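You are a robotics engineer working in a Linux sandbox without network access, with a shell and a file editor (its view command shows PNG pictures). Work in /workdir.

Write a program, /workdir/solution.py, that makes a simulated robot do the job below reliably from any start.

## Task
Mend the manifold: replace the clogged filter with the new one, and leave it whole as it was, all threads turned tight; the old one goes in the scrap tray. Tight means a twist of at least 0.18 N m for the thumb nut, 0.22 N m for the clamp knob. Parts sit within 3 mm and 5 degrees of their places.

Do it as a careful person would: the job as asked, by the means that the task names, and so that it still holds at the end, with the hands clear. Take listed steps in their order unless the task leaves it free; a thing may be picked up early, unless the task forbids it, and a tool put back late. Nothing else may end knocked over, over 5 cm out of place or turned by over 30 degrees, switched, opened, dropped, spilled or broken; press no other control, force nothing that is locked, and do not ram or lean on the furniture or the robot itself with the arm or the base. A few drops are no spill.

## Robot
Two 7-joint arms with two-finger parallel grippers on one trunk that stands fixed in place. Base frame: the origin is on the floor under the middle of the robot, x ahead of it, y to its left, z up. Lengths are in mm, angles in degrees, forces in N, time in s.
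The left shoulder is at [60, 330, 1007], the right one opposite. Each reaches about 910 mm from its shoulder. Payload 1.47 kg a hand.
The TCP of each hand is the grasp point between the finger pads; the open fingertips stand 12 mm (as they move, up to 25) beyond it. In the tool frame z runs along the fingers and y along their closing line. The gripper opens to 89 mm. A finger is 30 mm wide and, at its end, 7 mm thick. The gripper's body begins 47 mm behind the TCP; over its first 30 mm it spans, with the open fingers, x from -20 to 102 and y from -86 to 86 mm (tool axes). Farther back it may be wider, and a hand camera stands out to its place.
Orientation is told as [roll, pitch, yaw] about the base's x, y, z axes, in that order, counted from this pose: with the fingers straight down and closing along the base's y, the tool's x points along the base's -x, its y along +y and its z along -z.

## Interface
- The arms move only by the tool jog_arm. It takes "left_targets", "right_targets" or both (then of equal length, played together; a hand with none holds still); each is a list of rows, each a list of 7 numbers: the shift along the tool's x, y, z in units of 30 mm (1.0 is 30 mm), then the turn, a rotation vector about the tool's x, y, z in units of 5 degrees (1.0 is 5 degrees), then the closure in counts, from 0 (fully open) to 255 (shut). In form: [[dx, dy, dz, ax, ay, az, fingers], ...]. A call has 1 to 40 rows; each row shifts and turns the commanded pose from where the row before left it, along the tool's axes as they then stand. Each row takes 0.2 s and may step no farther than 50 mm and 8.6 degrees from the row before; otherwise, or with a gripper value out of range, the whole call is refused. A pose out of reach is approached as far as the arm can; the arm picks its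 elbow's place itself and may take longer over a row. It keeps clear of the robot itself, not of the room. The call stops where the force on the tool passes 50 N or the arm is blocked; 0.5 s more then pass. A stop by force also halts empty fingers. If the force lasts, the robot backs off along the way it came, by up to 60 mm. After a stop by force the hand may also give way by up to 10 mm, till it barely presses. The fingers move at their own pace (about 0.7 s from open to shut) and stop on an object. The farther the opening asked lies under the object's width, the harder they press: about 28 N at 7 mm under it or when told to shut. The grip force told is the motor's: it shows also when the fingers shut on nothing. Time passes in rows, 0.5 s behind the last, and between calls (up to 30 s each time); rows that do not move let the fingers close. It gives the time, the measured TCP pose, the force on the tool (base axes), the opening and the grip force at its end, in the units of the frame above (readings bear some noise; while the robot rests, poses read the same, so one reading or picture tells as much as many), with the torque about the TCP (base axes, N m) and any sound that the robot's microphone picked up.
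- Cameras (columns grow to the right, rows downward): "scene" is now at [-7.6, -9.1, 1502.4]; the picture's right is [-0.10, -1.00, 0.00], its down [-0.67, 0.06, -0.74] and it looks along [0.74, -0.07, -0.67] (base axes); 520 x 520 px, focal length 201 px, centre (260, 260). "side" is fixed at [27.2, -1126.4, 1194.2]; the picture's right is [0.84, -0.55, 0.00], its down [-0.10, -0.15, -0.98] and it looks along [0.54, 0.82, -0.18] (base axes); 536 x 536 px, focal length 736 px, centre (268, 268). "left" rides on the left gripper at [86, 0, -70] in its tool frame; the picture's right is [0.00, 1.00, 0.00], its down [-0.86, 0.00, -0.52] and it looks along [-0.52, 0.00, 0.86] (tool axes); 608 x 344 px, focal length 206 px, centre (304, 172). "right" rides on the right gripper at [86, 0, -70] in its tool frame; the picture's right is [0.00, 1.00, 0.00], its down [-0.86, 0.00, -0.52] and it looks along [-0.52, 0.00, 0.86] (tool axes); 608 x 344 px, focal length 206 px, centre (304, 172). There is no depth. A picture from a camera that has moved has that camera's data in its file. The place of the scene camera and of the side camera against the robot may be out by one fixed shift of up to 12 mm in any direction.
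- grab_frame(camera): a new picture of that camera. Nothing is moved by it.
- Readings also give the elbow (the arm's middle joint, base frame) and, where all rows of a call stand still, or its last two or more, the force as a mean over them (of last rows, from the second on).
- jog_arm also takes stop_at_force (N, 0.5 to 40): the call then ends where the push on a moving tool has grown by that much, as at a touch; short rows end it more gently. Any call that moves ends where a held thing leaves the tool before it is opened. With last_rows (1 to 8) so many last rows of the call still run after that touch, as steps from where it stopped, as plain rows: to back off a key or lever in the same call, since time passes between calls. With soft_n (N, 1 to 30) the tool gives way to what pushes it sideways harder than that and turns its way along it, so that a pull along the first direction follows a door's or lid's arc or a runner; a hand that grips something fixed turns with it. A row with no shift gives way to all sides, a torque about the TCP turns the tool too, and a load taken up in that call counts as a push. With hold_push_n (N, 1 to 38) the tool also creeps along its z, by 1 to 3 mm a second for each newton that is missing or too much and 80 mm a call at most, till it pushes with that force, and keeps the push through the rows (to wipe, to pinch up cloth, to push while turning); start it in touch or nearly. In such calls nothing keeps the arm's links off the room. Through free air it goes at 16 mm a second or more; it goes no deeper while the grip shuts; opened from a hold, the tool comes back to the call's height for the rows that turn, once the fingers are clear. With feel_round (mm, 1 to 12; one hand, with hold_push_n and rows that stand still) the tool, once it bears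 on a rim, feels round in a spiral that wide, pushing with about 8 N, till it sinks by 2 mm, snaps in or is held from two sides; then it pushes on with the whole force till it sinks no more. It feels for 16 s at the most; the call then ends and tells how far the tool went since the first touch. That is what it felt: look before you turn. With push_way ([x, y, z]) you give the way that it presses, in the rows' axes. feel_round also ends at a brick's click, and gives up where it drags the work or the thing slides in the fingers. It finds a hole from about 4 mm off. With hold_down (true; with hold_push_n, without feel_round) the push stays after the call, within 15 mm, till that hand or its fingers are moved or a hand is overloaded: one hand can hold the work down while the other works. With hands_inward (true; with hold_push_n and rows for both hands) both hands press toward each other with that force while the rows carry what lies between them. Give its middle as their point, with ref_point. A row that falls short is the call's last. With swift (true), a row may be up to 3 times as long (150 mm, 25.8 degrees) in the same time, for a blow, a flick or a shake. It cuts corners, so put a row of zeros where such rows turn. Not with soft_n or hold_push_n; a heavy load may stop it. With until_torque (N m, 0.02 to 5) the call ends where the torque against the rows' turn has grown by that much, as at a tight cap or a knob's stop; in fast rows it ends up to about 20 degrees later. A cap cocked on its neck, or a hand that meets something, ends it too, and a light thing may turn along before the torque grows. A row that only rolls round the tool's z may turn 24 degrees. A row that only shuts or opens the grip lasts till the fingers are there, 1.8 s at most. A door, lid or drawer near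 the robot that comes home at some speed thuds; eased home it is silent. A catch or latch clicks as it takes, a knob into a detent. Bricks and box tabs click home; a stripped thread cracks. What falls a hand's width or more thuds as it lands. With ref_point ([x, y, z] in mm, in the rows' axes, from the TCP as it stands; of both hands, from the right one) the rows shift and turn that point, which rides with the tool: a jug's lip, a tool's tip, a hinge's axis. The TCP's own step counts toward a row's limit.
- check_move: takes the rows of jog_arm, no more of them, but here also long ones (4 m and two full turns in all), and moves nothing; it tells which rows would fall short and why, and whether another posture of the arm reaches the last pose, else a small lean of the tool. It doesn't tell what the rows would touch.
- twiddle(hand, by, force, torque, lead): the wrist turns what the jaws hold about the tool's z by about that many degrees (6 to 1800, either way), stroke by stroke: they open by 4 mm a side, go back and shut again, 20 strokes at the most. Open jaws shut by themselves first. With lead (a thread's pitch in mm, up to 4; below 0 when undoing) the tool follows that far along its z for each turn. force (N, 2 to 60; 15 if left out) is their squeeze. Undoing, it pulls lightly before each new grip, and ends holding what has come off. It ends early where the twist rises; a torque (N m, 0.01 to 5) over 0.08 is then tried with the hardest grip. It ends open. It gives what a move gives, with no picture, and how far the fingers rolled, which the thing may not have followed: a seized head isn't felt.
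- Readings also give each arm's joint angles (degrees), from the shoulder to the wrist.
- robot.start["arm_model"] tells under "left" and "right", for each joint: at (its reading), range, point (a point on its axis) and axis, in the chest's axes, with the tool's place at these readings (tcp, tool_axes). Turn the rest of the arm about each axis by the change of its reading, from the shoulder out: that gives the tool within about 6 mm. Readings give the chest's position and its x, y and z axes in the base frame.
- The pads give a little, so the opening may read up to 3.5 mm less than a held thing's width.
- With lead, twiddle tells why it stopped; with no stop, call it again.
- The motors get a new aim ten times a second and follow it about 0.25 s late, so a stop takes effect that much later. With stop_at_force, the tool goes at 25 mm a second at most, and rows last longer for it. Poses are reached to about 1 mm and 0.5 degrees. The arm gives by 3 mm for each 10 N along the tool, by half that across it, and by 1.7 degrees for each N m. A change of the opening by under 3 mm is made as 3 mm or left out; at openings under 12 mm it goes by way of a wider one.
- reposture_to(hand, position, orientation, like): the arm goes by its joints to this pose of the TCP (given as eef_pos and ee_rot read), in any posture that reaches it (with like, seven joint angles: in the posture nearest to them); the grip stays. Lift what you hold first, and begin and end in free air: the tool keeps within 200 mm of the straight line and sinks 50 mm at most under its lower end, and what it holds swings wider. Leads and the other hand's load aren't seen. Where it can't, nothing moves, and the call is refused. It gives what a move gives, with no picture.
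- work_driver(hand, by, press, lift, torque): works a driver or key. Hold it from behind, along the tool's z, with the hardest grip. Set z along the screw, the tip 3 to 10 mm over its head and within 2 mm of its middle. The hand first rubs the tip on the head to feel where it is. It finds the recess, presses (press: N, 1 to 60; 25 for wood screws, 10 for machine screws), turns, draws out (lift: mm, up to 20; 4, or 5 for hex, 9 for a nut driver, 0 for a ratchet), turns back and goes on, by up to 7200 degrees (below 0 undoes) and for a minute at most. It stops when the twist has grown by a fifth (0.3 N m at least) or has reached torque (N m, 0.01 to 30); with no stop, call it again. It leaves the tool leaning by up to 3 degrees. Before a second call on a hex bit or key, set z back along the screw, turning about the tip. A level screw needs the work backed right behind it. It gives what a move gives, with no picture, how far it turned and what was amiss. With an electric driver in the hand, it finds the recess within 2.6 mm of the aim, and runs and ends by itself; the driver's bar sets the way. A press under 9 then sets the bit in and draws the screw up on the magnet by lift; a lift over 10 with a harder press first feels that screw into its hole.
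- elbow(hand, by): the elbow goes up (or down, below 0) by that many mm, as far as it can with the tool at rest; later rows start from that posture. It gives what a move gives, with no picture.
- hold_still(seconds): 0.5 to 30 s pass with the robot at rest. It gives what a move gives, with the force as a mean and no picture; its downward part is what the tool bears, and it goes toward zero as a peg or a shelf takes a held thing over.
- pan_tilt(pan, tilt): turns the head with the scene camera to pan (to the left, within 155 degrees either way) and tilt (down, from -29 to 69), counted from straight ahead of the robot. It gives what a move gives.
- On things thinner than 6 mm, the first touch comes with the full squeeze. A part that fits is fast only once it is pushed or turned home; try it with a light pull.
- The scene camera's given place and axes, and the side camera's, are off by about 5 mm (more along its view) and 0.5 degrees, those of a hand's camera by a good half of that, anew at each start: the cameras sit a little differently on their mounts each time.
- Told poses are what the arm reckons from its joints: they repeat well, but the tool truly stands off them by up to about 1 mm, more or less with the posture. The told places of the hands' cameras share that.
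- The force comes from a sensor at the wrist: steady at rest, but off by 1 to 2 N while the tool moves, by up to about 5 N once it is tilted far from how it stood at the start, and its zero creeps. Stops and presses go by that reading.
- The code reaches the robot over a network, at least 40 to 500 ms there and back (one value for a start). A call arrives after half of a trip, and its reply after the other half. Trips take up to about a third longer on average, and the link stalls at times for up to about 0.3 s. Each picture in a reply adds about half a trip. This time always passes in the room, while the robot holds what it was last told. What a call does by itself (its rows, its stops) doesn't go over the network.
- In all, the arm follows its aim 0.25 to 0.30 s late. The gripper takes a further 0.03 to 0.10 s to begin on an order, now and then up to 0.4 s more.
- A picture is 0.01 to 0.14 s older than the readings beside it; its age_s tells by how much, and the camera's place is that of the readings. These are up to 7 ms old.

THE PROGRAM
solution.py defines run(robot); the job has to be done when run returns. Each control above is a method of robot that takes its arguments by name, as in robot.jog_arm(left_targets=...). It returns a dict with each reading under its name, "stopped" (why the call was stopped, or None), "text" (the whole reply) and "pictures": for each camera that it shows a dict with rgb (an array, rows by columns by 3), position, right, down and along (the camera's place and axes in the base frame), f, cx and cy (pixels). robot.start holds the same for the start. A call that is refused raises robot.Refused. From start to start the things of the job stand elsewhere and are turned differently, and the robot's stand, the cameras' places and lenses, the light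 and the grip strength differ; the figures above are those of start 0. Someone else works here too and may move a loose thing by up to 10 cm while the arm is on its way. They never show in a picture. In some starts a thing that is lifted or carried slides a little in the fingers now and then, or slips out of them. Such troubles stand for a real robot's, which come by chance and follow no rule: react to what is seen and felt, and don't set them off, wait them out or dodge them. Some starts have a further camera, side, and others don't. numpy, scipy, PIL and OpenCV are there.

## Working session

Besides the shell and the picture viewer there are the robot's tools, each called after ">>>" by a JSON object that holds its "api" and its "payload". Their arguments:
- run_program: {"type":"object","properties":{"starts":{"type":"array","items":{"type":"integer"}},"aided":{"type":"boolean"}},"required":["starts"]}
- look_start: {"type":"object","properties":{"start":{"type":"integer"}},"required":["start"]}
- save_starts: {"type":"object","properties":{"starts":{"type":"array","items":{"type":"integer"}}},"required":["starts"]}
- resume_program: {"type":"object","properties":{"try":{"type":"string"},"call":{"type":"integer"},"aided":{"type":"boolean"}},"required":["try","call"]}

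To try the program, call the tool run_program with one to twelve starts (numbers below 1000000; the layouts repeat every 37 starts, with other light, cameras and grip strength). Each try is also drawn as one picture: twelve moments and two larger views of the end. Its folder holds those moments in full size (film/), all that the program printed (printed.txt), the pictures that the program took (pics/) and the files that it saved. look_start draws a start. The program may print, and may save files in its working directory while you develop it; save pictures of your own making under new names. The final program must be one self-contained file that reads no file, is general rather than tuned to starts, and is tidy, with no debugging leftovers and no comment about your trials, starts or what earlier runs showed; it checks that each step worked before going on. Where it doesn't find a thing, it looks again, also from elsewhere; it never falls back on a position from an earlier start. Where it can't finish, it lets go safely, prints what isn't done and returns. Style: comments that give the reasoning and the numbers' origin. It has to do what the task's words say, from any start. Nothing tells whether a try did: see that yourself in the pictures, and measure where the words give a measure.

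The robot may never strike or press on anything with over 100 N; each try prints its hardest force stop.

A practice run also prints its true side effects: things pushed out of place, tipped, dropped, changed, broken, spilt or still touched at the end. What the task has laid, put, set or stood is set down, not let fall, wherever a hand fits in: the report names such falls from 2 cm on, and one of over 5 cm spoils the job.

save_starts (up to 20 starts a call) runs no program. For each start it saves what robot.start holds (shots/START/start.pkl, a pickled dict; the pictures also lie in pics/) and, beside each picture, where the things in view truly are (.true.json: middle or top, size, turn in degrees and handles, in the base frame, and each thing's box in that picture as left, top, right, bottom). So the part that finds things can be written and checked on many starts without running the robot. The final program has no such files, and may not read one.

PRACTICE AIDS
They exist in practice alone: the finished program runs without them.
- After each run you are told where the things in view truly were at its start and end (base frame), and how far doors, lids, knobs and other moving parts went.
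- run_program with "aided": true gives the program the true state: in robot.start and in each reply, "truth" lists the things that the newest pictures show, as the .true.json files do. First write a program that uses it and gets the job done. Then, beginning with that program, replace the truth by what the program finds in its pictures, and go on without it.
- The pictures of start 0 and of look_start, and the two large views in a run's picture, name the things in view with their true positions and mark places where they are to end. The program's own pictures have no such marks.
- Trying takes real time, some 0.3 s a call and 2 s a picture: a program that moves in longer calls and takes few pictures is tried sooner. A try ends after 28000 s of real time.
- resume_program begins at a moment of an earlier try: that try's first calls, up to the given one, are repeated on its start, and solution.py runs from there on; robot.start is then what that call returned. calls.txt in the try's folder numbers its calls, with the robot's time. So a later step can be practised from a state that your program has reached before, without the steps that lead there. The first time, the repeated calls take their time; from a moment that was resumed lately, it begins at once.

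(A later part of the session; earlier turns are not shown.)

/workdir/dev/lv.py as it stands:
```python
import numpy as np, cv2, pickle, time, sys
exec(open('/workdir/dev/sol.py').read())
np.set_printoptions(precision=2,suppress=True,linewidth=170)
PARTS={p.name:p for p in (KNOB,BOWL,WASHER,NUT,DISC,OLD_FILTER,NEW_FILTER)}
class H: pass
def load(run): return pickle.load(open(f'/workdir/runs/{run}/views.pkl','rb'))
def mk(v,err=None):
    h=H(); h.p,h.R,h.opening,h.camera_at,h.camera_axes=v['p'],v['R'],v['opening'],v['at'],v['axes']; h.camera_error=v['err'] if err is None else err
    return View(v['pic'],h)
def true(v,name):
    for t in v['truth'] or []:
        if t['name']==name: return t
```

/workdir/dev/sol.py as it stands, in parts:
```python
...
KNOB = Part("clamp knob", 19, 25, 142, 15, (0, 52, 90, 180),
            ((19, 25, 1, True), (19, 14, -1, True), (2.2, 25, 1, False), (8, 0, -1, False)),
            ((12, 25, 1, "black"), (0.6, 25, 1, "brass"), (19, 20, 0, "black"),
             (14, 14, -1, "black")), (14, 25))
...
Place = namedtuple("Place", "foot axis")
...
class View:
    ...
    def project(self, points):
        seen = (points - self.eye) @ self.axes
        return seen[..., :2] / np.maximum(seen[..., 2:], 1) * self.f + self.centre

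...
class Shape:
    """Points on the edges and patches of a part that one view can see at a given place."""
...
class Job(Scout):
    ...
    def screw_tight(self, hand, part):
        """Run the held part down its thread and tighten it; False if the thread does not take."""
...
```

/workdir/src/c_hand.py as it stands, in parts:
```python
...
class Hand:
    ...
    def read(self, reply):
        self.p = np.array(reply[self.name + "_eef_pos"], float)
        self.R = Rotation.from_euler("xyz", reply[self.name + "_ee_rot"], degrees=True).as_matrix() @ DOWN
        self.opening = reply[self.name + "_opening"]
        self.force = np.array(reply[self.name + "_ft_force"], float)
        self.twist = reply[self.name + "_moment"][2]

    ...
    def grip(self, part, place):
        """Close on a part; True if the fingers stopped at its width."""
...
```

```bash
cd /workdir; awk '/screw_tight\(right,thumb/{c=1} c' runs/016_start22/trace.txt | grep "roll(\|grip(" | cut -c1-150 | sed -n 20,140p | awk '{print $3, $(NF-12), $(NF-11), $(NF-10),$(NF-9),$(NF-8),$(NF-7),$(NF-6), $(NF-5), $(NF-4)}' | head -125
```

```text
roll(right,270.00) 883.5 yaw -28 F [0.00 0.00 0.40] M 0.000
grip(right,thumb [-0.42 0.27 0.58] z 883.7 yaw -28 F [1.50
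roll(right,-270.00,-0.75,8,until_torque=0.10) 882.9 yaw -286 F [-0.20 0.30 0.60] M -0.070
roll(right,-3) 882.9 yaw -289 F [0.20 0.00 0.60] M 0.060
roll(right,-3) 882.8 yaw -292 F [-0.50 0.50 0.10] M 0.050
roll(right,-3) 882.8 yaw -295 F [0.30 0.20 0.40] M 0.070
roll(right,-2.90) 882.8 yaw -298 F [0.40 -0.20 0.10] M 0.060
roll(right,270.00) 883.0 yaw -28 F [0.30 0.00 0.20] M 0.000
grip(right,thumb [0.58 -0.23 -0.17] z 882.2 yaw -28 F [2.70
roll(right,-3) 882.2 yaw -31 F [3.20 -0.20 0.30] M 0.050
roll(right,-3) 882.2 yaw -34 F [3.90 0.00 0.50] M 0.070
roll(right,-3) 882.2 yaw -37 F [3.50 0.00 0.40] M 0.070
roll(right,-3) 882.2 yaw -40 F [3.10 0.00 0.50] M 0.070
roll(right,-3) 882.2 yaw -43 F [3.10 -0.70 0.80] M 0.110
roll(right,-3) 882.2 yaw -46 F [3.60 -0.30 0.50] M 0.100
roll(right,-3) 882.2 yaw -49 F [2.30 -0.30 0.30] M 0.130
roll(right,-3) 882.2 yaw -52 F [3.20 -0.20 0.00] M 0.070
roll(right,-3) 882.2 yaw -55 F [-0.20 -0.50 0.50] M 0.070
roll(right,-3) 882.2 yaw -58 F [0.20 -0.20 0.40] M 0.090
roll(right,-3) 882.2 yaw -61 F [0.00 0.40 0.50] M 0.080
roll(right,-3) 882.1 yaw -64 F [-0.70 -0.30 0.90] M 0.080
roll(right,-3) 882.1 yaw -67 F [-0.30 -0.40 0.50] M 0.100
roll(right,-3) 882.1 yaw -70 F [0.40 -0.20 0.00] M 0.110
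roll(right,-3) 882.1 yaw -73 F [-0.40 -0.60 0.90] M 0.140
roll(right,-3) 882.1 yaw -76 F [-0.70 -0.10 0.30] M 0.150
roll(right,-3) 882.1 yaw -79 F [0.30 0.40 0.30] M 0.130
roll(right,-3) 882.1 yaw -82 F [0.40 -0.30 0.10] M 0.150
roll(right,-3) 882.1 yaw -85 F [0.20 -0.30 -0.20] M 0.190
roll(right,-3) 882.1 yaw -88 F [-1.50 -0.80 1.00] M 0.230
roll(right,-1.50) 882.1 yaw -89 F [-1.40 -0.90 1.10] M 0.250
roll(right,-1.50) 882.1 yaw -91 F [-0.20 -0.10 0.70] M 0.220
roll(right,-1.50) 882.1 yaw -92 F [-0.20 0.30 0.60] M 0.150
roll(right,-3) 881.9 yaw -95 F [0.40 0.40 0.80] M 0.190
roll(right,-3) 882.2 yaw -98 F [1.20 1.70 0.00] M 0.120
roll(right,-3) 882.2 yaw -101 F [2.50 0.60 -0.10] M 0.180
roll(right,-3) 882.2 yaw -104 F [1.80 0.40 0.10] M 0.100
roll(right,-3) 882.2 yaw -107 F [0.00 0.00 0.20] M 0.140
roll(right,-3) 882.2 yaw -110 F [1.20 0.10 0.20] M 0.140
roll(right,-3) 882.2 yaw -113 F [0.20 -0.30 0.70] M 0.090
roll(right,-3) 882.1 yaw -116 F [2.60 -0.80 0.60] M 0.040
roll(right,-3) 882.1 yaw -119 F [1.70 0.00 0.30] M 0.100
roll(right,-3) 882.1 yaw -122 F [0.60 -0.20 0.30] M 0.140
roll(right,-3) 882.0 yaw -125 F [0.30 -0.40 0.50] M 0.170
roll(right,-3) 882.0 yaw -128 F [1.10 0.50 -1.20] M 0.140
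roll(right,-3) 882.1 yaw -131 F [0.20 0.30 -2.50] M 0.180
roll(right,-3) 882.2 yaw -134 F [0.40 0.30 -3.20] M 0.180
roll(right,-3) 882.3 yaw -137 F [0.00 0.50 -1.10] M 0.170
roll(right,-3) 882.4 yaw -140 F [0.00 0.40 -0.20] M 0.190
roll(right,-3) 882.4 yaw -143 F [-0.60 -0.10 -0.60] M 0.120
roll(right,-3) 882.5 yaw -146 F [-0.40 0.10 -0.40] M 0.130
roll(right,-3) 882.6 yaw -149 F [0.00 0.00 -0.50] M 0.090
roll(right,-3) 882.5 yaw -152 F [0.20 0.30 -0.20] M 0.030
roll(right,-3) 882.5 yaw -155 F [-0.60 -0.50 0.10] M 0.170
roll(right,-3) 882.6 yaw -158 F [0.90 0.30 -0.50] M 0.160
roll(right,-3) 882.6 yaw -161 F [0.20 0.20 -0.50] M 0.260
roll(right,-1.50) 882.7 yaw -163 F [0.20 -0.10 -0.70] M 0.270
roll(right,-1.50) 882.7 yaw -164 F [0.10 -0.40 -0.20] M 0.210
roll(right,-1.50) 882.7 yaw -166 F [0.40 -0.80 -0.60] M 0.180
roll(right,-3) 882.8 yaw -169 F [0.00 0.00 -0.50] M 0.240
roll(right,-1.50) 882.8 yaw -170 F [0.10 -0.60 -0.70] M 0.160
roll(right,-3) 882.9 yaw -173 F [-0.20 -0.10 -0.20] M 0.140
roll(right,-3) 883.0 yaw -176 F [0.40 0.10 -0.50] M 0.150
roll(right,-3) 883.0 yaw -179 F [0.50 -0.40 -0.20] M 0.140
roll(right,-3) 883.2 yaw -182 F [2.40 -0.60 1.50] M 0.000
roll(right,-3) 883.1 yaw -185 F [2.20 -0.90 2.70] M 0.060
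roll(right,-3) 883.0 yaw -188 F [0.90 -0.90 2.80] M 0.030
roll(right,-109.50,-0.30,8,until_torque=0.10) 882.9 yaw -191 F [0.90 -0.30 0.50] M -0.140
roll(right,-3) 882.9 yaw -194 F [-0.60 -0.40 1.30] M 0.200
roll(right,-1.50) 882.9 yaw -195 F [1.60 0.60 0.30] M 0.260
roll(right,-1.50) 882.9 yaw -197 F [0.70 0.00 0.50] M 0.230
roll(right,-1.50) 882.9 yaw -198 F [-0.60 -0.20 0.30] M 0.170
roll(right,-3) 882.9 yaw -201 F [0.50 -0.20 0.50] M 0.240
roll(right,-1.50) 882.9 yaw -203 F [1.80 0.30 0.40] M 0.260
roll(right,-1.50) 882.8 yaw -204 F [-0.30 -0.30 0.60] M 0.200
roll(right,-1.50) 882.8 yaw -206 F [-0.50 -0.60 0.30] M 0.140
roll(right,-3) 882.8 yaw -209 F [-0.90 -0.70 0.90] M 0.170
roll(right,-3) 882.8 yaw -212 F [-0.70 -0.30 1.50] M 0.150
roll(right,-3) 882.7 yaw -215 F [-0.70 2.20 0.60] M 0.170
roll(right,-3) 882.7 yaw -218 F [0.60 1.80 0.40] M 0.070
roll(right,-3) 882.7 yaw -221 F [1.30 2.60 0.10] M 0.110
roll(right,-3) 882.7 yaw -224 F [1.80 2.80 0.00] M 0.080
roll(right,-3) 882.7 yaw -227 F [-0.20 1.70 0.10] M 0.140
roll(right,-3) 882.7 yaw -230 F [0.20 0.50 0.40] M 0.250
roll(right,-1.50) 882.7 yaw -231 F [1.50 0.80 0.40] M 0.290
roll(right,-1.50) 882.6 yaw -233 F [1.80 2.40 0.40] M 0.260
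roll(right,-1.50) 882.6 yaw -234 F [1.80 3.20 0.50] M 0.280
roll(right,-1.50) 882.6 yaw -236 F [-0.10 2.70 1.00] M 0.220
roll(right,-1.50) 882.6 yaw -237 F [0.70 1.50 0.10] M 0.210
roll(right,-1.50) 882.6 yaw -239 F [4.30 1.60 -0.10] M 0.200
roll(right,-1.50) 882.6 yaw -240 F [2.10 2.20 0.00] M 0.190
roll(right,-3) 882.6 yaw -243 F [2.60 2.50 0.00] M 0.220
roll(right,-1.50) 882.6 yaw -245 F [0.90 2.30 0.40] M 0.160
roll(right,-3) 882.6 yaw -248 F [3.50 2.40 0.30] M 0.160
roll(right,-3) 882.6 yaw -251 F [3.80 2.60 0.10] M 0.160
roll(right,-3) 882.6 yaw -254 F [4.20 2.10 0.30] M 0.100
roll(right,-3) 882.7 yaw -257 F [3.60 2.30 0.30] M 0.020
roll(right,-3) 882.7 yaw -260 F [4.30 1.70 0.30] M 0.130
roll(right,-3) 882.7 yaw -263 F [2.00 1.50 0.70] M 0.220
roll(right,-1.50) 882.7 yaw -264 F [3.50 1.80 0.20] M 0.170
roll(right,-3) 882.8 yaw -267 F [3.80 1.80 0.20] M 0.260
roll(right,-1.50) 882.8 yaw -269 F [3.00 1.70 0.00] M 0.230
roll(right,-1.50) 882.8 yaw -270 F [3.60 1.20 0.10] M 0.230
roll(right,-1.50) 882.8 yaw -272 F [2.70 0.90 0.80] M 0.270
roll(right,-1.50) 882.8 yaw -273 F [4.70 1.10 0.30] M 0.220
roll(right,-1.50) 882.8 yaw -275 F [2.90 0.80 0.70] M 0.250
roll(right,-1.50) 882.8 yaw -276 F [3.30 1.10 0.40] M 0.240
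roll(right,-1.50) 882.8 yaw -278 F [4.90 1.30 0.20] M 0.170
roll(right,-3) 883.0 yaw -281 F [3.70 0.90 -0.20] M 0.200
roll(right,-1.50) 883.0 yaw -282 F [4.30 0.10 0.00] M 0.150
roll(right,-3) 883.0 yaw -285 F [3.40 0.40 0.20] M 0.150
roll(right,-3) 882.7 yaw -288 F [4.20 0.80 0.40] M 0.070
roll(right,-3) 882.8 yaw -291 F [3.20 -0.10 0.40] M 0.040
roll(right,-3) 882.8 yaw -294 F [2.80 -0.90 0.40] M 0.130
roll(right,-3) 883.1 yaw -297 F [5.70 -0.20 0.20] M 0.160
roll(right,269.60) 882.7 yaw -28 F [0.40 0.20 0.10] M -0.010
grip(right,thumb [-0.02 0.27 0.23] z 882.6 yaw -28 F [1.90
roll(right,-3) 882.6 yaw -31 F [1.20 0.10 0.20] M 0.290
grip(right,filter [0.36 0.14 1.05] z 827.0 yaw -149 F [-0.10awk: cmd. line:1: (FILENAME=- FNR=119) fatal: attempt to access field -8
```

```bash
cd /workdir; for s in 0 19 22 23; do echo -n "$s: "; grep "grip(.*= True" runs/016_start$s/trace.txt | grep -o "grip([a-z]*,[a-z ]*\| w [0-9.]* g [0-9.]*" | paste - - | awk '{k=$2; s[k]=s[k]" "$(NF-2)"/"$NF} END{print "nut", s["nut"]; print "   knob", s["knob"]}'; done; awk '/screw_tight\(right,thumb/{c=1} c' runs/016_start22/trace.txt | grep "roll(\|grip(" | sed -n 28,75p | grep -o "yaw.*" | awk '{printf "%s:%s/%s/%s  ", $2,$8,$10,$12}'; echo; sed -n 46,62p runs/016_start23/trace.txt | cut -c1-200
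```

```text
0: nut  26.0/27.4 26.0/22.8 25.6/27.7 25.6/27.9 25.6/27.3 25.6/27.3 25.6/27.2 25.6/27.0 25.2/27.2 26.0/27.8 26.0/22.4 26.0/22.2 26.0/22.3 26.0/27.7 25.6/22.9 25.6/27.6 25.6/27.1
   knob  38.0/27.1 38.0/27.4 38.0/27.3 38.0/28.0 38.0/27.4 38.0/27.3 38.0/27.5 38.0/27.6 38.0/27.2 38.0/27.0 38.0/27.2 38.0/27.2 38.0/27.5 38.0/27.7 37.6/27.9 38.0/27.8 38.0/27.3 37.6/27.6
19: nut  26.0/22.3 26.0/22.1 26.0/22.1 26.0/22.0 26.0/22.5 26.0/22.8 26.0/27.2 26.0/22.4 26.0/22.3 25.2/27.6 25.2/27.5 25.2/27.8 25.2/27.0 25.2/27.9 25.2/27.4 25.2/27.5 25.2/27.0
   knob  37.6/27.7 37.6/27.2 37.6/27.3 37.6/27.1 37.6/27.2 37.6/27.3 37.6/27.5 37.6/27.0 37.6/27.6 37.2/27.7 37.2/27.2 37.2/27.4 37.2/27.1 37.2/27.1 37.2/27.5 37.2/27.6 37.2/27.3 37.2/27.1
22: nut  26.0/27.6 26.0/22.3 26.0/22.8 26.0/22.0 26.0/22.2 26.0/22.2 26.0/22.6 26.0/22.2 26.0/22.3 25.6/27.7 25.2/28.0 25.2/27.4 25.2/27.6 25.2/27.2 25.2/27.6 25.2/27.7 25.2/28.0 25.2/27.6 25.2/27.2
   knob  37.6/27.6 37.6/27.7 37.6/27.2 37.6/27.4 37.6/27.7 37.6/27.9 37.6/27.1 37.6/27.2 37.6/27.2 37.6/27.7 37.2/27.2 37.2/27.6 37.2/27.7 37.2/27.1 37.2/27.6 37.2/27.6 37.2/27.1 37.2/27.6
23: nut  25.6/27.4 25.3/27.8 25.3/27.5 25.3/27.0 25.3/27.6 25.3/27.2 25.3/27.7 25.3/27.8 25.3/27.5
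   knob  37.8/27.5 37.8/27.0 37.8/27.2 38.1/26.7 38.1/27.4 37.8/27.1 38.1/27.5 38.1/27.2 37.8/27.6
-28:0.010/25.2/27.6  -31:0.050/25.2/27.9  -34:0.070/25.2/27.8  -37:0.070/25.2/28.0  -40:0.070/25.2/27.6  -43:0.110/25.2/27.7  -46:0.100/25.2/27.9  -49:0.130/25.2/27.5  -52:0.070/25.2/28.0  -55:0.070/25.2/27.0  -58:0.090/25.2/27.0  -61:0.080/25.2/27.2  -64:0.080/25.2/27.7  -67:0.100/25.2/28.2  -70:0.110/25.2/27.5  -73:0.140/25.2/27.5  -76:0.150/25.2/28.0  -79:0.130/25.2/27.7  -82:0.150/25.2/27.9  -85:0.190/25.6/26.8  -88:0.230/25.6/28.0  -89:0.250/25.6/27.4  -91:0.220/25.6/27.8  -92:0.150/25.6/28.3  -95:0.190/25.6/28.9  -98:0.120/26.0/27.5  -101:0.180/26.0/28.1  -104:0.100/26.0/28.0  -107:0.140/26.0/27.8  -110:0.140/26.0/28.5  -113:0.090/25.6/27.7  -116:0.040/25.6/28.0  -119:0.100/25.2/28.0  -122:0.140/25.2/27.3  -125:0.170/25.6/27.6  -128:0.140/25.6/28.3  -131:0.180/25.6/27.5  -134:0.180/26.0/27.7  -137:0.170/26.0/27.6  -140:0.190/26.0/28.0  -143:0.120/26.0/27.7  -146:0.130/25.6/27.6  -149:0.090/25.6/28.0  -152:0.030/25.2/27.5  -155:0.170/25.2/27.6  -158:0.160/25.2/27.0  -161:0.260/25.6/27.9  -163:0.270/25.6/27.6  
   53.0 #31   < calibrate = None post [639.83 -49.79 740.21] cam [2.02 -0.91 -5.61 0.36 -0.09 -0.24]
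   53.0 #31   > calibrate(left)
   55.3 #33    go(right,([639.88 -49.77 942.83],-34.21,0),pace=35) = True err [0.12 -0.23 0.07] z 942.9 yaw -34 F [0.00 0.00 0.10] M -0.010 w 14.4 g 0.1
   60.0 #34    go(right,([450.00 -400.00 1051.80],-180.00,0.00),pace=35) = True err [0.50 -1.10 -0.10] z 1051.7 yaw -180 F [-0.30 0.20 0.00] M -0.010 w 14.4 g 0.0
   63.6 #35    go(left,([600.94 -24.32 1006.90],146.78,25),pace=35) = True err [-0.34 -0.88 0.60] z 1007.5 yaw 147 F [-0.60 0.40 -0.10] M 0.020 w 61.4 g 0.0
   63.6 #36    view8 left
   65.1 #37    go(left,([602.18 -78.93 965.16],146.78,15),pace=35) = True err [-0.18 0.53 -0.06] z 965.1 yaw 147 F [-0.40 0.10 0.20] M 0.010 w 61.4 g 0.1
   65.1 #38    view9 left
   65.1 #38      match view9 clamp knob 0.78 at [635.02 -36.31 882.21] axis [0.00 0.00 1.00] moved [-4.82 13.48 0.00]
   66.7 #39    go(left,([651.50 -3.64 965.16],146.78,15),pace=35) = True err [0.30 0.54 -0.06] z 965.1 yaw 147 F [-0.40 0.10 0.00] M 0.020 w 61.4 g 0.0
   66.7 #40    view10 left
   66.7 #40   < calibrate = None post [639.83 -49.79 740.21] cam [-10.94 0.75 42.49 -2.21 0.01 2.46]
   66.7 #40  < survey = None post [639.83 -49.79 740.21] tray [690.15 296.85 744.21] leaflet ([781.29 -113.00 0.00],[1.00 0.07 0.00]) edge ([483.97 67.00 0.00],[1.00 -0.01 0.00])
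   66.7 #40  > bring(clamp knob,fn,None)
   66.7 #40   > take_off(clamp knob,fn)
   70.6 #41    go(left,([450.00 400.00 1051.80],180.00,0.00),pace=35) = True err [-0.60 -0.50 0.30] z 1052.1 yaw 180 F [0.00 -0.10 0.10] M 0.000 w 61.4 g 0.1
   74.3 #42    go(right,([639.83 -49.79 939.27],-289.21,0),pace=35) = True err [-0.13 1.09 0.23] z 939.5 yaw -289 F [-0.10 -0.10 -0.30] M -0.010 w 14.4 g 0.0
```

```bash
cd /workdir; cat > /tmp/a.py <<'E'
exec(open('/workdir/dev/lv.py').read())
V=load('016_start23'); ims=[]
for i in (2,8,9,10):
    v=V[i]; im=np.ascontiguousarray(v['pic']['rgb'][...,::-1]); w=mk(v)
    for m in v['matches']:
        print(i,m[0],round(m[4],2),m[5][0]-m[1][0])
        for pl,col in ((m[1],(0,255,0)),(m[5],(0,0,255))):
            for q in w.project(Shape(w,KNOB,Place(*pl)).points)[::2]: im[int(round(q[1])),int(round(q[0]))]=col
    c=w.project(np.array([640,-50,900.])).astype(int)
    ims.append(cv2.resize(im[max(c[1]-70,0):max(c[1]-70,0)+140,c[0]-90:c[0]+90],None,fx=3,fy=3,interpolation=cv2.INTER_NEAREST))
cv2.imwrite('/workdir/dev/m.png',np.vstack([np.hstack(ims[:2]),np.hstack(ims[2:])]))
E
python3 /tmp/a.py
```

```text
2 clamp knob 0.42 [-3.84  2.2   0.  ]
8 clamp knob 0.38 [  5.79 -23.09   0.  ]
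9 clamp knob 0.78 [-4.82 13.48  0.  ]
10 clamp knob 0.18 [-24.06  22.18   0.  ]
```

View /workdir/dev/m.png

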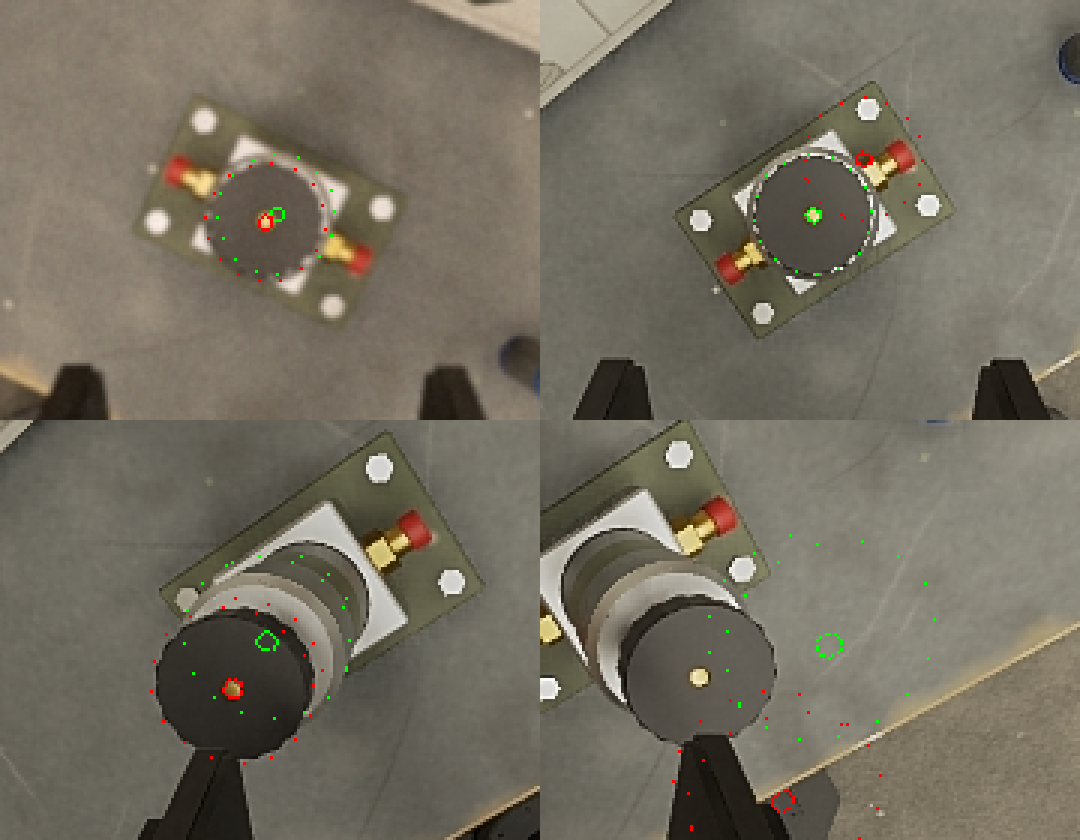

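```bash
cd /workdir; awk '/screw_tight\(right,thumb/{c=1} c' runs/016_start22/trace.txt | grep "grip(" | cut -c1-60 | head -12; cat > solution.py <<'E'
import numpy as np
def run(robot):
    def show(tag, r): print(tag, r["right_opening"], r["right_finger_force"], r["right_moment"], r["right_ee_rot"], r["stopped"], flush=True)
    show("start", robot.start)
    r = robot.jog_arm(right_targets=[[0,0,0,0,0,0,255]]*3); show("shut", r)
    for i in range(45):
        r = robot.jog_arm(right_targets=[[0,0,0,0,0,0.6,255],[0,0,0,0,0,0,255]]); print(round(r["right_ee_rot"][2]), r["right_moment"][2], r["right_opening"], r["right_finger_force"], end=" | ")
    print()
    for tq in (0.25, 0.35):
        r = robot.twiddle(hand="right", by=60, force=60, torque=tq); show("tw", r); print(r["text"][:400])
E
```

```text
  591.1 #338     grip(right,thumb nut,([639.92 -149.37 860.7
  604.7 #345     grip(right,thumb nut,([639.92 -149.37 860.0
  615.8 #350     grip(right,thumb nut,([639.92 -149.37 859.2
  626.6 #355     grip(right,thumb nut,([639.92 -149.37 858.5
  637.3 #360     grip(right,thumb nut,([639.92 -149.37 857.7
  647.5 #365     grip(right,thumb nut,([639.92 -149.37 857.0
  663.7 #370     grip(right,thumb nut,([639.92 -149.37 856.2
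  683.4 #379     grip(right,thumb nut,([639.92 -149.37 855.5
  798.5 #488     grip(right,thumb nut,([639.92 -149.37 855.5
  826.4 #507   grip(right,filter bowl,([580.24 -19.84 741.52
  828.9 #509    > check_grip(right)
  834.2 #513    > check_grip(right)
```

>>> {"api": "resume_program", "payload": {"try": "016_start22", "call": 379}}

```text
start 22: the program ran to its end; ended at 747 s after 48 calls; force stops 0; side effects: none; picture: runs/017_start22/film.png
truly, at the start (base frame, mm): bowl seal middle [640.0, -150.0, 782.0], turned -90.0 degrees; new filter middle [628.0, -438.0, 770.0], turned -77.0 degrees; filter bowl middle [640.0, -150.0, 831.0], turned -90.0 degrees; fiber washer middle [640.0, -150.0, 880.0], turned -90.0 degrees; clamp knob middle [640.0, -150.0, 894.0], turned -90.0 degrees; scrap top [649.0, 105.0, 744.0], turned -55.0 degrees
truly, at the end (base frame, mm): bowl seal middle [640.0, -150.0, 782.0], turned -90.0 degrees; new filter middle [640.0, -150.0, 818.0], turned -62.0 degrees; end disc middle [640.0, -150.0, 851.0], turned -103.0 degrees; filter bowl middle [580.0, -21.0, 787.0], turned -91.0 degrees; fiber washer middle [680.0, -300.0, 742.0], turned -89.0 degrees; thumb nut middle [640.0, -150.0, 859.0], turned -115.0 degrees; clamp knob middle [590.0, -300.0, 752.0], turned 167.0 degrees; clogged filter middle [652.0, 106.0, 774.0], turned -86.0 degrees; scrap top [649.0, 105.0, 744.0], turned -55.0 degrees; scrap tray middle [649.0, 105.0, 755.0], turned -55.0 degrees; leaflet middle [994.0, -239.0, 873.0], turned -75.0 degrees
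start 25.2 27.6 [-0.06, 0.0, 0.01] [0.0, 0.1, -27.5] None
shut 25.2 27.1 [-0.12, 0.03, 0.01] [-0.1, 0.1, -27.5] None
-30 0.07 25.2 26.7 | -33 0.06 25.2 27.5 | -36 0.06 25.2 27.7 | -39 0.06 25.2 27.5 | -42 0.07 25.2 27.6 | -45 0.09 25.2 27.2 | -48 0.11 25.2 27.4 | -51 0.07 25.2 27.6 | -54 0.09 25.2 27.4 | -57 0.09 25.2 27.7 | -60 0.09 25.2 27.5 | -63 0.11 25.2 27.4 | -66 0.09 25.2 28.0 | -69 0.09 25.2 27.5 | -72 0.15 25.2 27.6 | -75 0.11 25.2 27.2 | -78 0.14 25.2 27.5 | -81 0.22 25.2 28.0 | -84 0.14 25.6 27.7 | -87 0.22 25.6 28.3 | -90 0.16 25.6 27.9 | -93 0.18 25.6 28.0 | -96 0.15 26.0 28.0 | -99 0.15 26.0 28.5 | -102 0.12 26.0 27.7 | -105 0.16 26.0 28.2 | -108 0.1 25.6 28.2 | -111 0.07 25.6 27.7 | -114 0.08 25.2 27.2 | -117 0.13 25.2 26.6 | -120 0.15 25.2 27.9 | -123 0.17 25.6 28.0 | -126 0.14 25.6 27.7 | -129 0.19 25.6 28.1 | -132 0.19 26.0 27.5 | -135 0.12 26.0 28.1 | -138 0.16 26.0 28.1 | -141 0.15 26.0 27.1 | -144 0.08 25.6 28.0 | -147 0.09 25.6 27.7 | -150 0.05 25.2 27.8 | -153 0.13 25.2 27.3 | -156 0.14 25.2 27.6 | -159 0.18 25.6 27.9 | -162 0.18 25.6 28.3 | 
tw 38.4 0.1 [0.03, 0.03, -0.01] [0.0, 0.0, 137.2] None
time_s: 739.4
left_eef_pos: [448.2, 399.5, 1052.2]
left_ee_rot: [0.1, -0.2, 179.9]
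left_ft_force: [0.4, 0.1, 0.1]
left_mean force: [0.51, 0.22, 0.19]
left_moment: [-0.01, 0.07, 0.0]
left_opening: 61.9
left_finger_force: 0.0
left_joint angles: [16.7, -17.9, -23.1, 119.6, -7.0, 77.3, -3.9]
left_elbow: [24.2, 362.0, 1301.1]
right_eef_pos: [640.5, -149.4, 882.1]
right_ee_rot: [0.0, 0.0, 137.2]
right_f
tw 38.4 0.0 [0.1, 0.04, -0.01] [0.0, 0.0, 77.2] None
time_s: 747.1
left_eef_pos: [448.2, 399.5, 1052.2]
left_ee_rot: [0.1, -0.2, 179.9]
left_ft_force: [0.4, 0.3, 0.2]
left_mean force: [0.51, 0.22, 0.18]
left_moment: [-0.03, 0.06, 0.0]
left_opening: 61.9
left_finger_force: 0.1
left_joint angles: [16.7, -17.9, -23.1, 119.6, -7.0, 77.3, -3.9]
left_elbow: [24.2, 362.0, 1301.1]
right_eef_pos: [640.3, -148.9, 881.9]
right_ee_rot: [0.0, 0.0, 77.2]
right_ft
```

```bash
cd /workdir; cat > solution.py <<'E'
import numpy as np
def run(robot):
    def nut():
        T = robot.grab_frame(camera="right").get("truth") or []
        return {t["name"][-4:]: t.get("turn", t.get("turned")) for t in T if t["name"] in ("thumb nut", "end disc", "new filter")}
    print([t for t in robot.grab_frame(camera="right").get("truth") if t["name"] == "thumb nut"])
    for i in range(24):
        r = robot.jog_arm(right_targets=[[0,0,0,0,0,1.2,205],[0,0,0,0,0,0,205]]); print(round(r["right_ee_rot"][2]), r["right_moment"][2], r["right_opening"], list(nut().values()), end=" | ")
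    print()
    for tq in (0.25, 0.35):
        r = robot.twiddle(hand="right", by=90, force=60, torque=tq, lead=1); print(r["text"].split("head pan")[-1][-600:], nut())
E
```

```text
(no output)
```

>>> {"api": "resume_program", "payload": {"try": "016_start22", "call": 379, "aided": true}}

```text
start 22: the program ran to its end; ended at 734 s after 53 calls; force stops 0; side effects: none; picture: runs/018_start22/film.png
truly, at the start (base frame, mm): bowl seal middle [640.0, -150.0, 782.0], turned -90.0 degrees; new filter middle [628.0, -438.0, 770.0], turned -77.0 degrees; filter bowl middle [640.0, -150.0, 831.0], turned -90.0 degrees; fiber washer middle [640.0, -150.0, 880.0], turned -90.0 degrees; clamp knob middle [640.0, -150.0, 894.0], turned -90.0 degrees; scrap top [649.0, 105.0, 744.0], turned -55.0 degrees
truly, at the end (base frame, mm): bowl seal middle [640.0, -150.0, 782.0], turned -90.0 degrees; new filter middle [640.0, -150.0, 818.0], turned -57.0 degrees; end disc middle [640.0, -150.0, 851.0], turned -92.0 degrees; filter bowl middle [580.0, -21.0, 787.0], turned -91.0 degrees; fiber washer middle [680.0, -300.0, 742.0], turned -89.0 degrees; thumb nut middle [640.0, -150.0, 859.0], turned -112.0 degrees; clamp knob middle [590.0, -300.0, 752.0], turned 167.0 degrees; clogged filter middle [652.0, 106.0, 774.0], turned -86.0 degrees; scrap top [649.0, 105.0, 744.0], turned -55.0 degrees; scrap tray middle [649.0, 105.0, 755.0], turned -55.0 degrees; leaflet middle [994.0, -239.0, 873.0], turned -75.0 degrees
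[{'name': 'thumb nut', 'centre': [640.0, -150.0, 859.0], 'size': [26.0, 26.0, 11.0], 'yaw': -43.0, 'tilt': 0, 'foot_top_z': [854.0, 865.0]}]
-33 0.07 25.2 [None, None, None] | -39 0.1 25.2 [None, None, None] | -45 0.09 25.2 [None, None, None] | -51 0.08 25.2 [None, None, None] | -57 0.1 25.2 [None, None, None] | -63 0.09 25.2 [None, None, None] | -69 0.12 25.2 [None, None, None] | -75 0.13 25.2 [None, None, None] | -81 0.16 25.2 [None, None, None] | -87 0.2 25.6 [None, None, None] | -93 0.22 25.6 [None, None, None] | -99 0.15 26.0 [None, None, None] | -105 0.12 26.0 [None, None, None] | -111 0.09 25.6 [None, None, None] | -117 0.11 25.2 [None, None, None] | -123 0.19 25.2 [None, None, None] | -129 0.18 25.6 [None, None, None] | -135 0.15 26.0 [None, None, None] | -141 0.03 26.0 [None, None, None] | -147 0.06 25.6 [None, None, None] | -153 0.18 25.2 [None, None, None] | -159 0.16 25.6 [None, None, None] | -165 0.21 26.0 [None, None, None] | -171 0.14 26.0 [None, None, None] | 
, tilt: [-11.0, 46.8]
fingers rolled: 1.0
strokes: 2
stopped: the twist at the wrist rose to the torque asked for {'lter': None, 'disc': None, ' nut': None}
, tilt: [-11.0, 46.8]
fingers rolled: 90.0
strokes: 2 {'lter': None, 'disc': None, ' nut': None}
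```

```bash
cd /workdir; sed -i 's/t.get("turn", t.get("turned"))/int(t["yaw"])/; s/range(24)/range(20)/; s/for tq in (0.25, 0.35)/for tq in (0.25, 0.3, 0.35)/' solution.py; awk '/screw_tight\(right,thumb/{c=1} c' runs/016_start0/trace.txt | grep "grip(right,thumb\|until\|roll(right,-3)" | cut -c1-150 | sed -n 12,30p
```

```text
  680.0 #371     grip(right,thumb nut,([689.82 -99.60 854.73],[0.00 0.00 1.00])) = True err [0.18 0.10 -0.88] z 880.7 yaw -25 F [0.00 -0.20 1.20] M 0.
  688.5 #372     roll(right,-270.00,-0.75,8,until_torque=0.10) = True err [0.18 -0.40 -1.13] z 879.7 yaw -295 F [0.10 -0.10 -0.70] M -0.020 w 25.6 g 2
  696.4 #376     grip(right,thumb nut,([689.82 -99.60 853.98],[0.00 0.00 1.00])) = True err [0.38 -0.10 0.57] z 881.4 yaw -25 F [-0.20 -0.80 1.20] M 0
  704.3 #377     roll(right,-270.00,-0.75,8,until_torque=0.10) = False err [0.00 0.00 0.00] z 880.5 yaw -250 F [-1.00 -0.80 1.20] M -0.090 w 25.6 g 27
  705.4 #378     roll(right,-3) = True err [0.00 0.00 0.20] z 880.7 yaw -253 F [0.40 -1.30 1.30] M 0.110 w 25.2 g 26.4
  706.5 #379     roll(right,-3) = True err [-0.10 0.10 0.20] z 880.7 yaw -256 F [0.90 -1.60 1.00] M 0.110 w 25.2 g 26.3
  707.5 #380     roll(right,-3) = True err [-0.10 0.20 0.20] z 880.7 yaw -259 F [-0.10 -1.50 1.40] M 0.140 w 25.2 g 27.0
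  708.6 #381     roll(right,-3) = True err [-0.20 0.30 0.20] z 880.7 yaw -262 F [-0.20 -1.10 1.00] M 0.170 w 25.2 g 26.8
  709.7 #382     roll(right,-3) = True err [-0.20 0.40 0.20] z 880.7 yaw -265 F [-0.30 -0.70 1.40] M 0.200 w 25.2 g 26.6
  710.8 #383     roll(right,-3) = True err [-0.20 0.40 0.20] z 880.7 yaw -268 F [-0.30 -0.80 1.30] M 0.190 w 25.2 g 26.5
  711.9 #384     roll(right,-3) = True err [-0.20 0.40 0.20] z 880.7 yaw -271 F [-1.20 -1.10 1.60] M 0.280 w 25.2 g 26.1
  868.8 #474     roll(right,-270.00,-1.75,23.90,until_torque=0.10) = True err [0.10 -0.20 0.55] z 919.8 yaw -295 F [-1.80 -3.90 0.80] M 0.050 w 38.0 g
  879.7 #479     roll(right,-270.00,-1.75,23.90,until_torque=0.10) = True err [-0.12 -0.60 1.70] z 920.5 yaw -295 F [-0.50 -3.00 1.20] M 0.040 w 38.0 
  893.8 #486     roll(right,-270.00,-0.75,23.90,until_torque=0.10) = True err [-0.12 -0.20 0.85] z 919.9 yaw -295 F [0.40 -0.50 3.60] M 0.030 w 38.0 g
  905.0 #491     roll(right,-270.00,-0.75,23.90,until_torque=0.10) = True err [0.08 -0.30 0.40] z 918.7 yaw -295 F [0.00 -0.30 3.70] M 0.060 w 38.0 g 
  916.1 #496     roll(right,-270.00,-0.75,23.90,until_torque=0.10) = True err [0.08 -0.60 -0.85] z 916.7 yaw -295 F [-0.90 -0.60 1.20] M 0.000 w 38.0 
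  928.1 #501     roll(right,-270.00,-0.75,23.90,until_torque=0.10) = True err [-0.02 -0.20 -1.40] z 915.4 yaw -295 F [-0.40 -0.70 1.10] M -0.010 w 37.
  947.1 #506     roll(right,-270.00,-0.75,8,until_torque=0.10) = True err [-0.02 -0.30 -0.85] z 915.2 yaw -295 F [-0.30 -0.60 -0.80] M 0.040 w 38.0 g 
  965.8 #511     roll(right,-270.00,-0.75,8,until_torque=0.10) = False err [0.00 0.00 0.00] z 914.9 yaw -283 F [-0.90 -0.60 1.30] M -0.010 w 38.0 g 27
```

>>> {"api": "resume_program", "payload": {"try": "016_start22", "call": 379, "aided": true}}

```text
start 22: the program ran to its end; ended at 752 s after 47 calls; force stops 0; side effects: none; picture: runs/019_start22/film.png
truly, at the start (base frame, mm): bowl seal middle [640.0, -150.0, 782.0], turned -90.0 degrees; new filter middle [628.0, -438.0, 770.0], turned -77.0 degrees; filter bowl middle [640.0, -150.0, 831.0], turned -90.0 degrees; fiber washer middle [640.0, -150.0, 880.0], turned -90.0 degrees; clamp knob middle [640.0, -150.0, 894.0], turned -90.0 degrees; scrap top [649.0, 105.0, 744.0], turned -55.0 degrees
truly, at the end (base frame, mm): bowl seal middle [640.0, -150.0, 782.0], turned -90.0 degrees; new filter middle [640.0, -150.0, 818.0], turned -57.0 degrees; end disc middle [640.0, -150.0, 851.0], turned -92.0 degrees; filter bowl middle [580.0, -21.0, 787.0], turned -91.0 degrees; fiber washer middle [680.0, -300.0, 742.0], turned -89.0 degrees; thumb nut middle [640.0, -150.0, 859.0], turned -112.0 degrees; clamp knob middle [590.0, -300.0, 752.0], turned 167.0 degrees; clogged filter middle [652.0, 106.0, 774.0], turned -86.0 degrees; scrap top [649.0, 105.0, 744.0], turned -55.0 degrees; scrap tray middle [649.0, 105.0, 755.0], turned -55.0 degrees; leaflet middle [994.0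, -239.0, 873.0], turned -75.0 degrees
[{'name': 'thumb nut', 'centre': [640.0, -150.0, 859.0], 'size': [26.0, 26.0, 11.0], 'yaw': -43.0, 'tilt': 0, 'foot_top_z': [854.0, 865.0]}]
-33 0.1 25.2 [-50, -77, -48] | -40 0.05 25.2 [-50, -77, -55] | -45 0.09 25.2 [-50, -78, -60] | -51 0.1 25.2 [-51, -78, -66] | -57 0.11 25.2 [-51, -79, -72] | -63 0.08 25.2 [-51, -80, -78] | -69 0.11 25.2 [-52, -80, -83] | -75 0.13 25.2 [-52, -81, -89] | -81 0.14 25.2 [-52, -82, -94] | -87 0.17 25.6 [-53, -83, -99] | -93 0.18 25.6 [-53, -84, -103] | -99 0.18 26.0 [-54, -85, -104] | -105 0.17 26.0 [-54, -85, -104] | -111 0.07 25.6 [-54, -85, -104] | -117 0.06 25.2 [-54, -86, -105] | -123 0.13 25.2 [-54, -86, -105] | -129 0.17 25.6 [-54, -87, -106] | -135 0.17 26.0 [-55, -87, -107] | -142 0.05 26.0 [-55, -88, -107] | -148 0.0 25.6 [-55, -88, -107] | 
, tilt: [-11.0, 46.8]
fingers rolled: 1.0
strokes: 2
stopped: the twist at the wrist rose to the torque asked for {'lter': -55, 'disc': -88, ' nut': -107}
, tilt: [-11.0, 46.8]
fingers rolled: 1.0
strokes: 2
stopped: the twist at the wrist rose to the torque asked for {'lter': -55, 'disc': -88, ' nut': -108}
, tilt: [-11.0, 46.8]
fingers rolled: 90.0
strokes: 3 {'lter': -57, 'disc': -92, ' nut': -112}
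```

```bash
cd /workdir; cat > /tmp/a.py <<'E'
exec(open('/workdir/dev/lv.py').read())
import glob,re
for run in sorted(glob.glob('/workdir/runs/01[1236]_*')):
    run=run.split('/')[-1]
    try: V=load(run)
    except Exception as e: continue
    out=[]
    for name in ('thumb nut','clamp knob'):
        ys=[(true(v,name)['yaw'],true(v,name)['foot_top_z'][0]) for v in V if true(v,name)]
        out.append((ys[0],ys[-1]) if ys else None)
    L=open(f'/workdir/runs/{run}/trace.txt').read().split('\n')
    M=[[float(re.search(r' M (\S+)',l).group(1)) for l in L[i-3:i] if ' M ' in l] for i,l in enumerate(L) if '< screw_tight = True' in l]
    print(run,out,M)
E
python3 /tmp/a.py
```

```text
012_start0 [None, ((-90.0, 882.0), (91.0, 883.0))] []
012_start5 [((-178.0, 862.0), (64.0, 904.0)), ((-90.0, 882.0), (174.0, 740.0))] []
013_start0 [((-90.0, 854.0), (-19.0, 854.0)), ((-90.0, 882.0), (-71.0, 882.0))] [[0.25, 0.27, 0.32], [0.29, 0.34, 0.46]]
013_start1 [((172.0, 865.0), (-19.0, 854.0)), ((-90.0, 882.0), (-75.0, 882.0))] [[0.24, 0.23, 0.33], [0.29, 0.32, 0.42]]
013_start11 [None, ((-90.0, 882.0), (-90.0, 882.0))] []
013_start12 [((174.0, 865.0), (155.0, 740.0)), ((-90.0, 882.0), (170.0, 740.0))] []
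013_start2 [((175.0, 866.0), (164.0, 740.0)), ((-90.0, 882.0), (163.0, 740.0))] []
013_start3 [((-90.0, 854.0), (-16.0, 854.0)), ((-90.0, 882.0), (-77.0, 882.0))] [[0.13, 0.24, 0.32], [0.34, 0.35, 0.46]]
013_start4 [((171.0, 866.0), (175.0, 740.0)), ((-90.0, 882.0), (168.0, 740.0))] []
013_start5 [((-177.0, 865.0), (-30.0, 854.0)), ((-90.0, 882.0), (-85.0, 882.0))] [[0.15, 0.16, 0.37], [0.33, 0.26, 0.41]]
013_start6 [((176.0, 865.0), (-18.0, 854.0)), ((-90.0, 882.0), (-74.0, 882.0))] [[0.17, 0.26, 0.32], [0.36, 0.34, 0.4]]
013_start7 [((-90.0, 854.0), (-19.0, 854.0)), ((-90.0, 882.0), (-72.0, 882.0))] [[0.27, 0.28, 0.35], [0.21, 0.37, 0.46]]
013_start8 [((-90.0, 854.0), (-33.0, 854.0)), ((-90.0, 882.0), (-89.0, 882.0))] [[0.06, 0.22, 0.33], [0.28, 0.31, 0.46]]
013_start9 [((-90.0, 854.0), (-177.0, 740.0)), ((-90.0, 882.0), (176.0, 740.0))] []
016_start0 [((-90.0, 854.0), (-17.0, 854.0)), ((-90.0, 882.0), (-70.0, 882.0))] [[0.28, 0.28, 0.34], [0.34, 0.34, 0.4]]
016_start19 [((-90.0, 854.0), (-10.0, 854.0)), ((-90.0, 882.0), (-64.0, 882.0))] [[0.19, 0.26, 0.3], [0.27, 0.32, 0.36]]
016_start22 [((-90.0, 854.0), (-131.0, 854.0)), ((-90.0, 882.0), (-61.0, 882.0))] [[-0.01, 0.06, 0.29], [0.22, 0.25, 0.35]]
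016_start23 [((-90.0, 854.0), (75.0, 740.0)), ((-90.0, 882.0), (178.0, 740.0))] []
```

```bash
cd /workdir; cat > /tmp/a.py <<'E'
exec(open('/workdir/dev/lv.py').read())
import glob,re
for run in sorted(glob.glob('/workdir/runs/01[36]_*')):
    run=run.split('/')[-1]
    V=load(run)
    L=open(f'/workdir/runs/{run}/trace.txt').read().split('\n')
    for name in ('thumb nut','clamp knob'):
        a=[i for i,l in enumerate(L) if f'> screw_tight(' in l and name in l]
        if not a: continue
        a=a[-1]; b=next(i for i in range(a,len(L)) if '< screw_tight' in L[i])
        t0=float(L[a].split()[0]); t1=float(L[b].split()[0])
        before=[true(v,name) for v in V if v['t']<t0 and true(v,name)][-1]
        after=[true(v,name) for v in V if v['t']>t1 and true(v,name)][0]
        yaw=lambda l: float(re.search(r' yaw (\S+)',l).group(1))
        first=yaw(next(L[i] for i in range(a,0,-1) if ' yaw ' in L[i]))
        n=sum('grip(' in l for l in L[a:b]); tot=n*270+first-yaw(L[b-1])
        stop=next(((sum('grip(' in l for l in L[a:i])*270+first-yaw(L[i])) for i in range(a,b) if 'until' in L[i] and 'False' in L[i]),0)
        oth={n[-4:]:(true(v,n)['foot_top_z'][1],true(v,n)['tilt']) for v in V if t0-200<v['t']<t1+10 for n in ('new filter','end disc') if true(v,n)}
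        print(run,name,'yaw in',before['yaw'],'out',after['yaw'],'first stop',stop,'total',tot, 'z',after['foot_top_z'], oth if name=='thumb nut' else '')
E
python3 /tmp/a.py | sort -k2,2 -s
```

```text
013_start0 clamp knob yaw in -44.0 out -71.0 first stop 2144.0 total 2187.0 z [882.0, 907.0] 
013_start1 clamp knob yaw in -45.0 out -75.0 first stop 1422.0 total 2191.0 z [882.0, 907.0] 
013_start3 clamp knob yaw in -45.0 out -77.0 first stop 2152.0 total 2193.0 z [882.0, 907.0] 
013_start5 clamp knob yaw in -55.0 out -85.0 first stop 2142.0 total 2187.0 z [882.0, 907.0] 
013_start6 clamp knob yaw in -45.0 out -74.0 first stop 2151.0 total 2190.0 z [882.0, 907.0] 
013_start7 clamp knob yaw in -45.0 out -72.0 first stop 688.0 total 2188.0 z [882.0, 907.0] 
013_start8 clamp knob yaw in -59.0 out -89.0 first stop 2139.0 total 2190.0 z [882.0, 907.0] 
016_start0 clamp knob yaw in -45.0 out -70.0 first stop 2148.0 total 2187.0 z [882.0, 907.0] 
016_start19 clamp knob yaw in -41.0 out -64.0 first stop 2150.0 total 2185.0 z [882.0, 907.0] 
016_start22 clamp knob yaw in -39.0 out -61.0 first stop 2152.0 total 2182.0 z [882.0, 907.0] 
013_start0 thumb nut yaw in -52.0 out -19.0 first stop 2116.0 total 2143.0 z [854.0, 865.0] {'lter': (848.0, 0), 'disc': (854.0, 0)}
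013_start1 thumb nut yaw in -53.0 out -19.0 first stop 2103.0 total 2145.0 z [854.0, 865.0] {'lter': (848.0, 0), 'disc': (854.0, 0)}
013_start3 thumb nut yaw in -46.0 out -16.0 first stop 2119.0 total 2319.0 z [854.0, 865.0] {'lter': (848.0, 0), 'disc': (854.0, 0)}
013_start5 thumb nut yaw in -56.0 out -30.0 first stop 2109.0 total 2349.0 z [854.0, 865.0] {'lter': (848.0, 0), 'disc': (854.0, 0)}
013_start6 thumb nut yaw in -49.0 out -18.0 first stop 2101.0 total 2178.0 z [854.0, 865.0] {'lter': (848.0, 0), 'disc': (854.0, 0)}
013_start7 thumb nut yaw in -51.0 out -19.0 first stop 2110.0 total 2143.0 z [854.0, 865.0] {'lter': (848.0, 0), 'disc': (854.0, 0)}
013_start8 thumb nut yaw in -64.0 out -33.0 first stop 2104.0 total 2215.0 z [854.0, 865.0] {'lter': (848.0, 0), 'disc': (854.0, 0)}
016_start0 thumb nut yaw in -51.0 out -17.0 first stop 2115.0 total 2140.0 z [854.0, 865.0] {'lter': (848.0, 0), 'disc': (854.0, 0)}
016_start19 thumb nut yaw in -45.0 out -10.0 first stop 2106.0 total 2130.0 z [854.0, 865.0] {'lter': (848.0, 0), 'disc': (854.0, 0)}
016_start22 thumb nut yaw in -47.0 out -131.0 first stop 2148.0 total 2433.0 z [854.0, 865.0] {'lter': (848.0, 0), 'disc': (854.0, 0)}
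```

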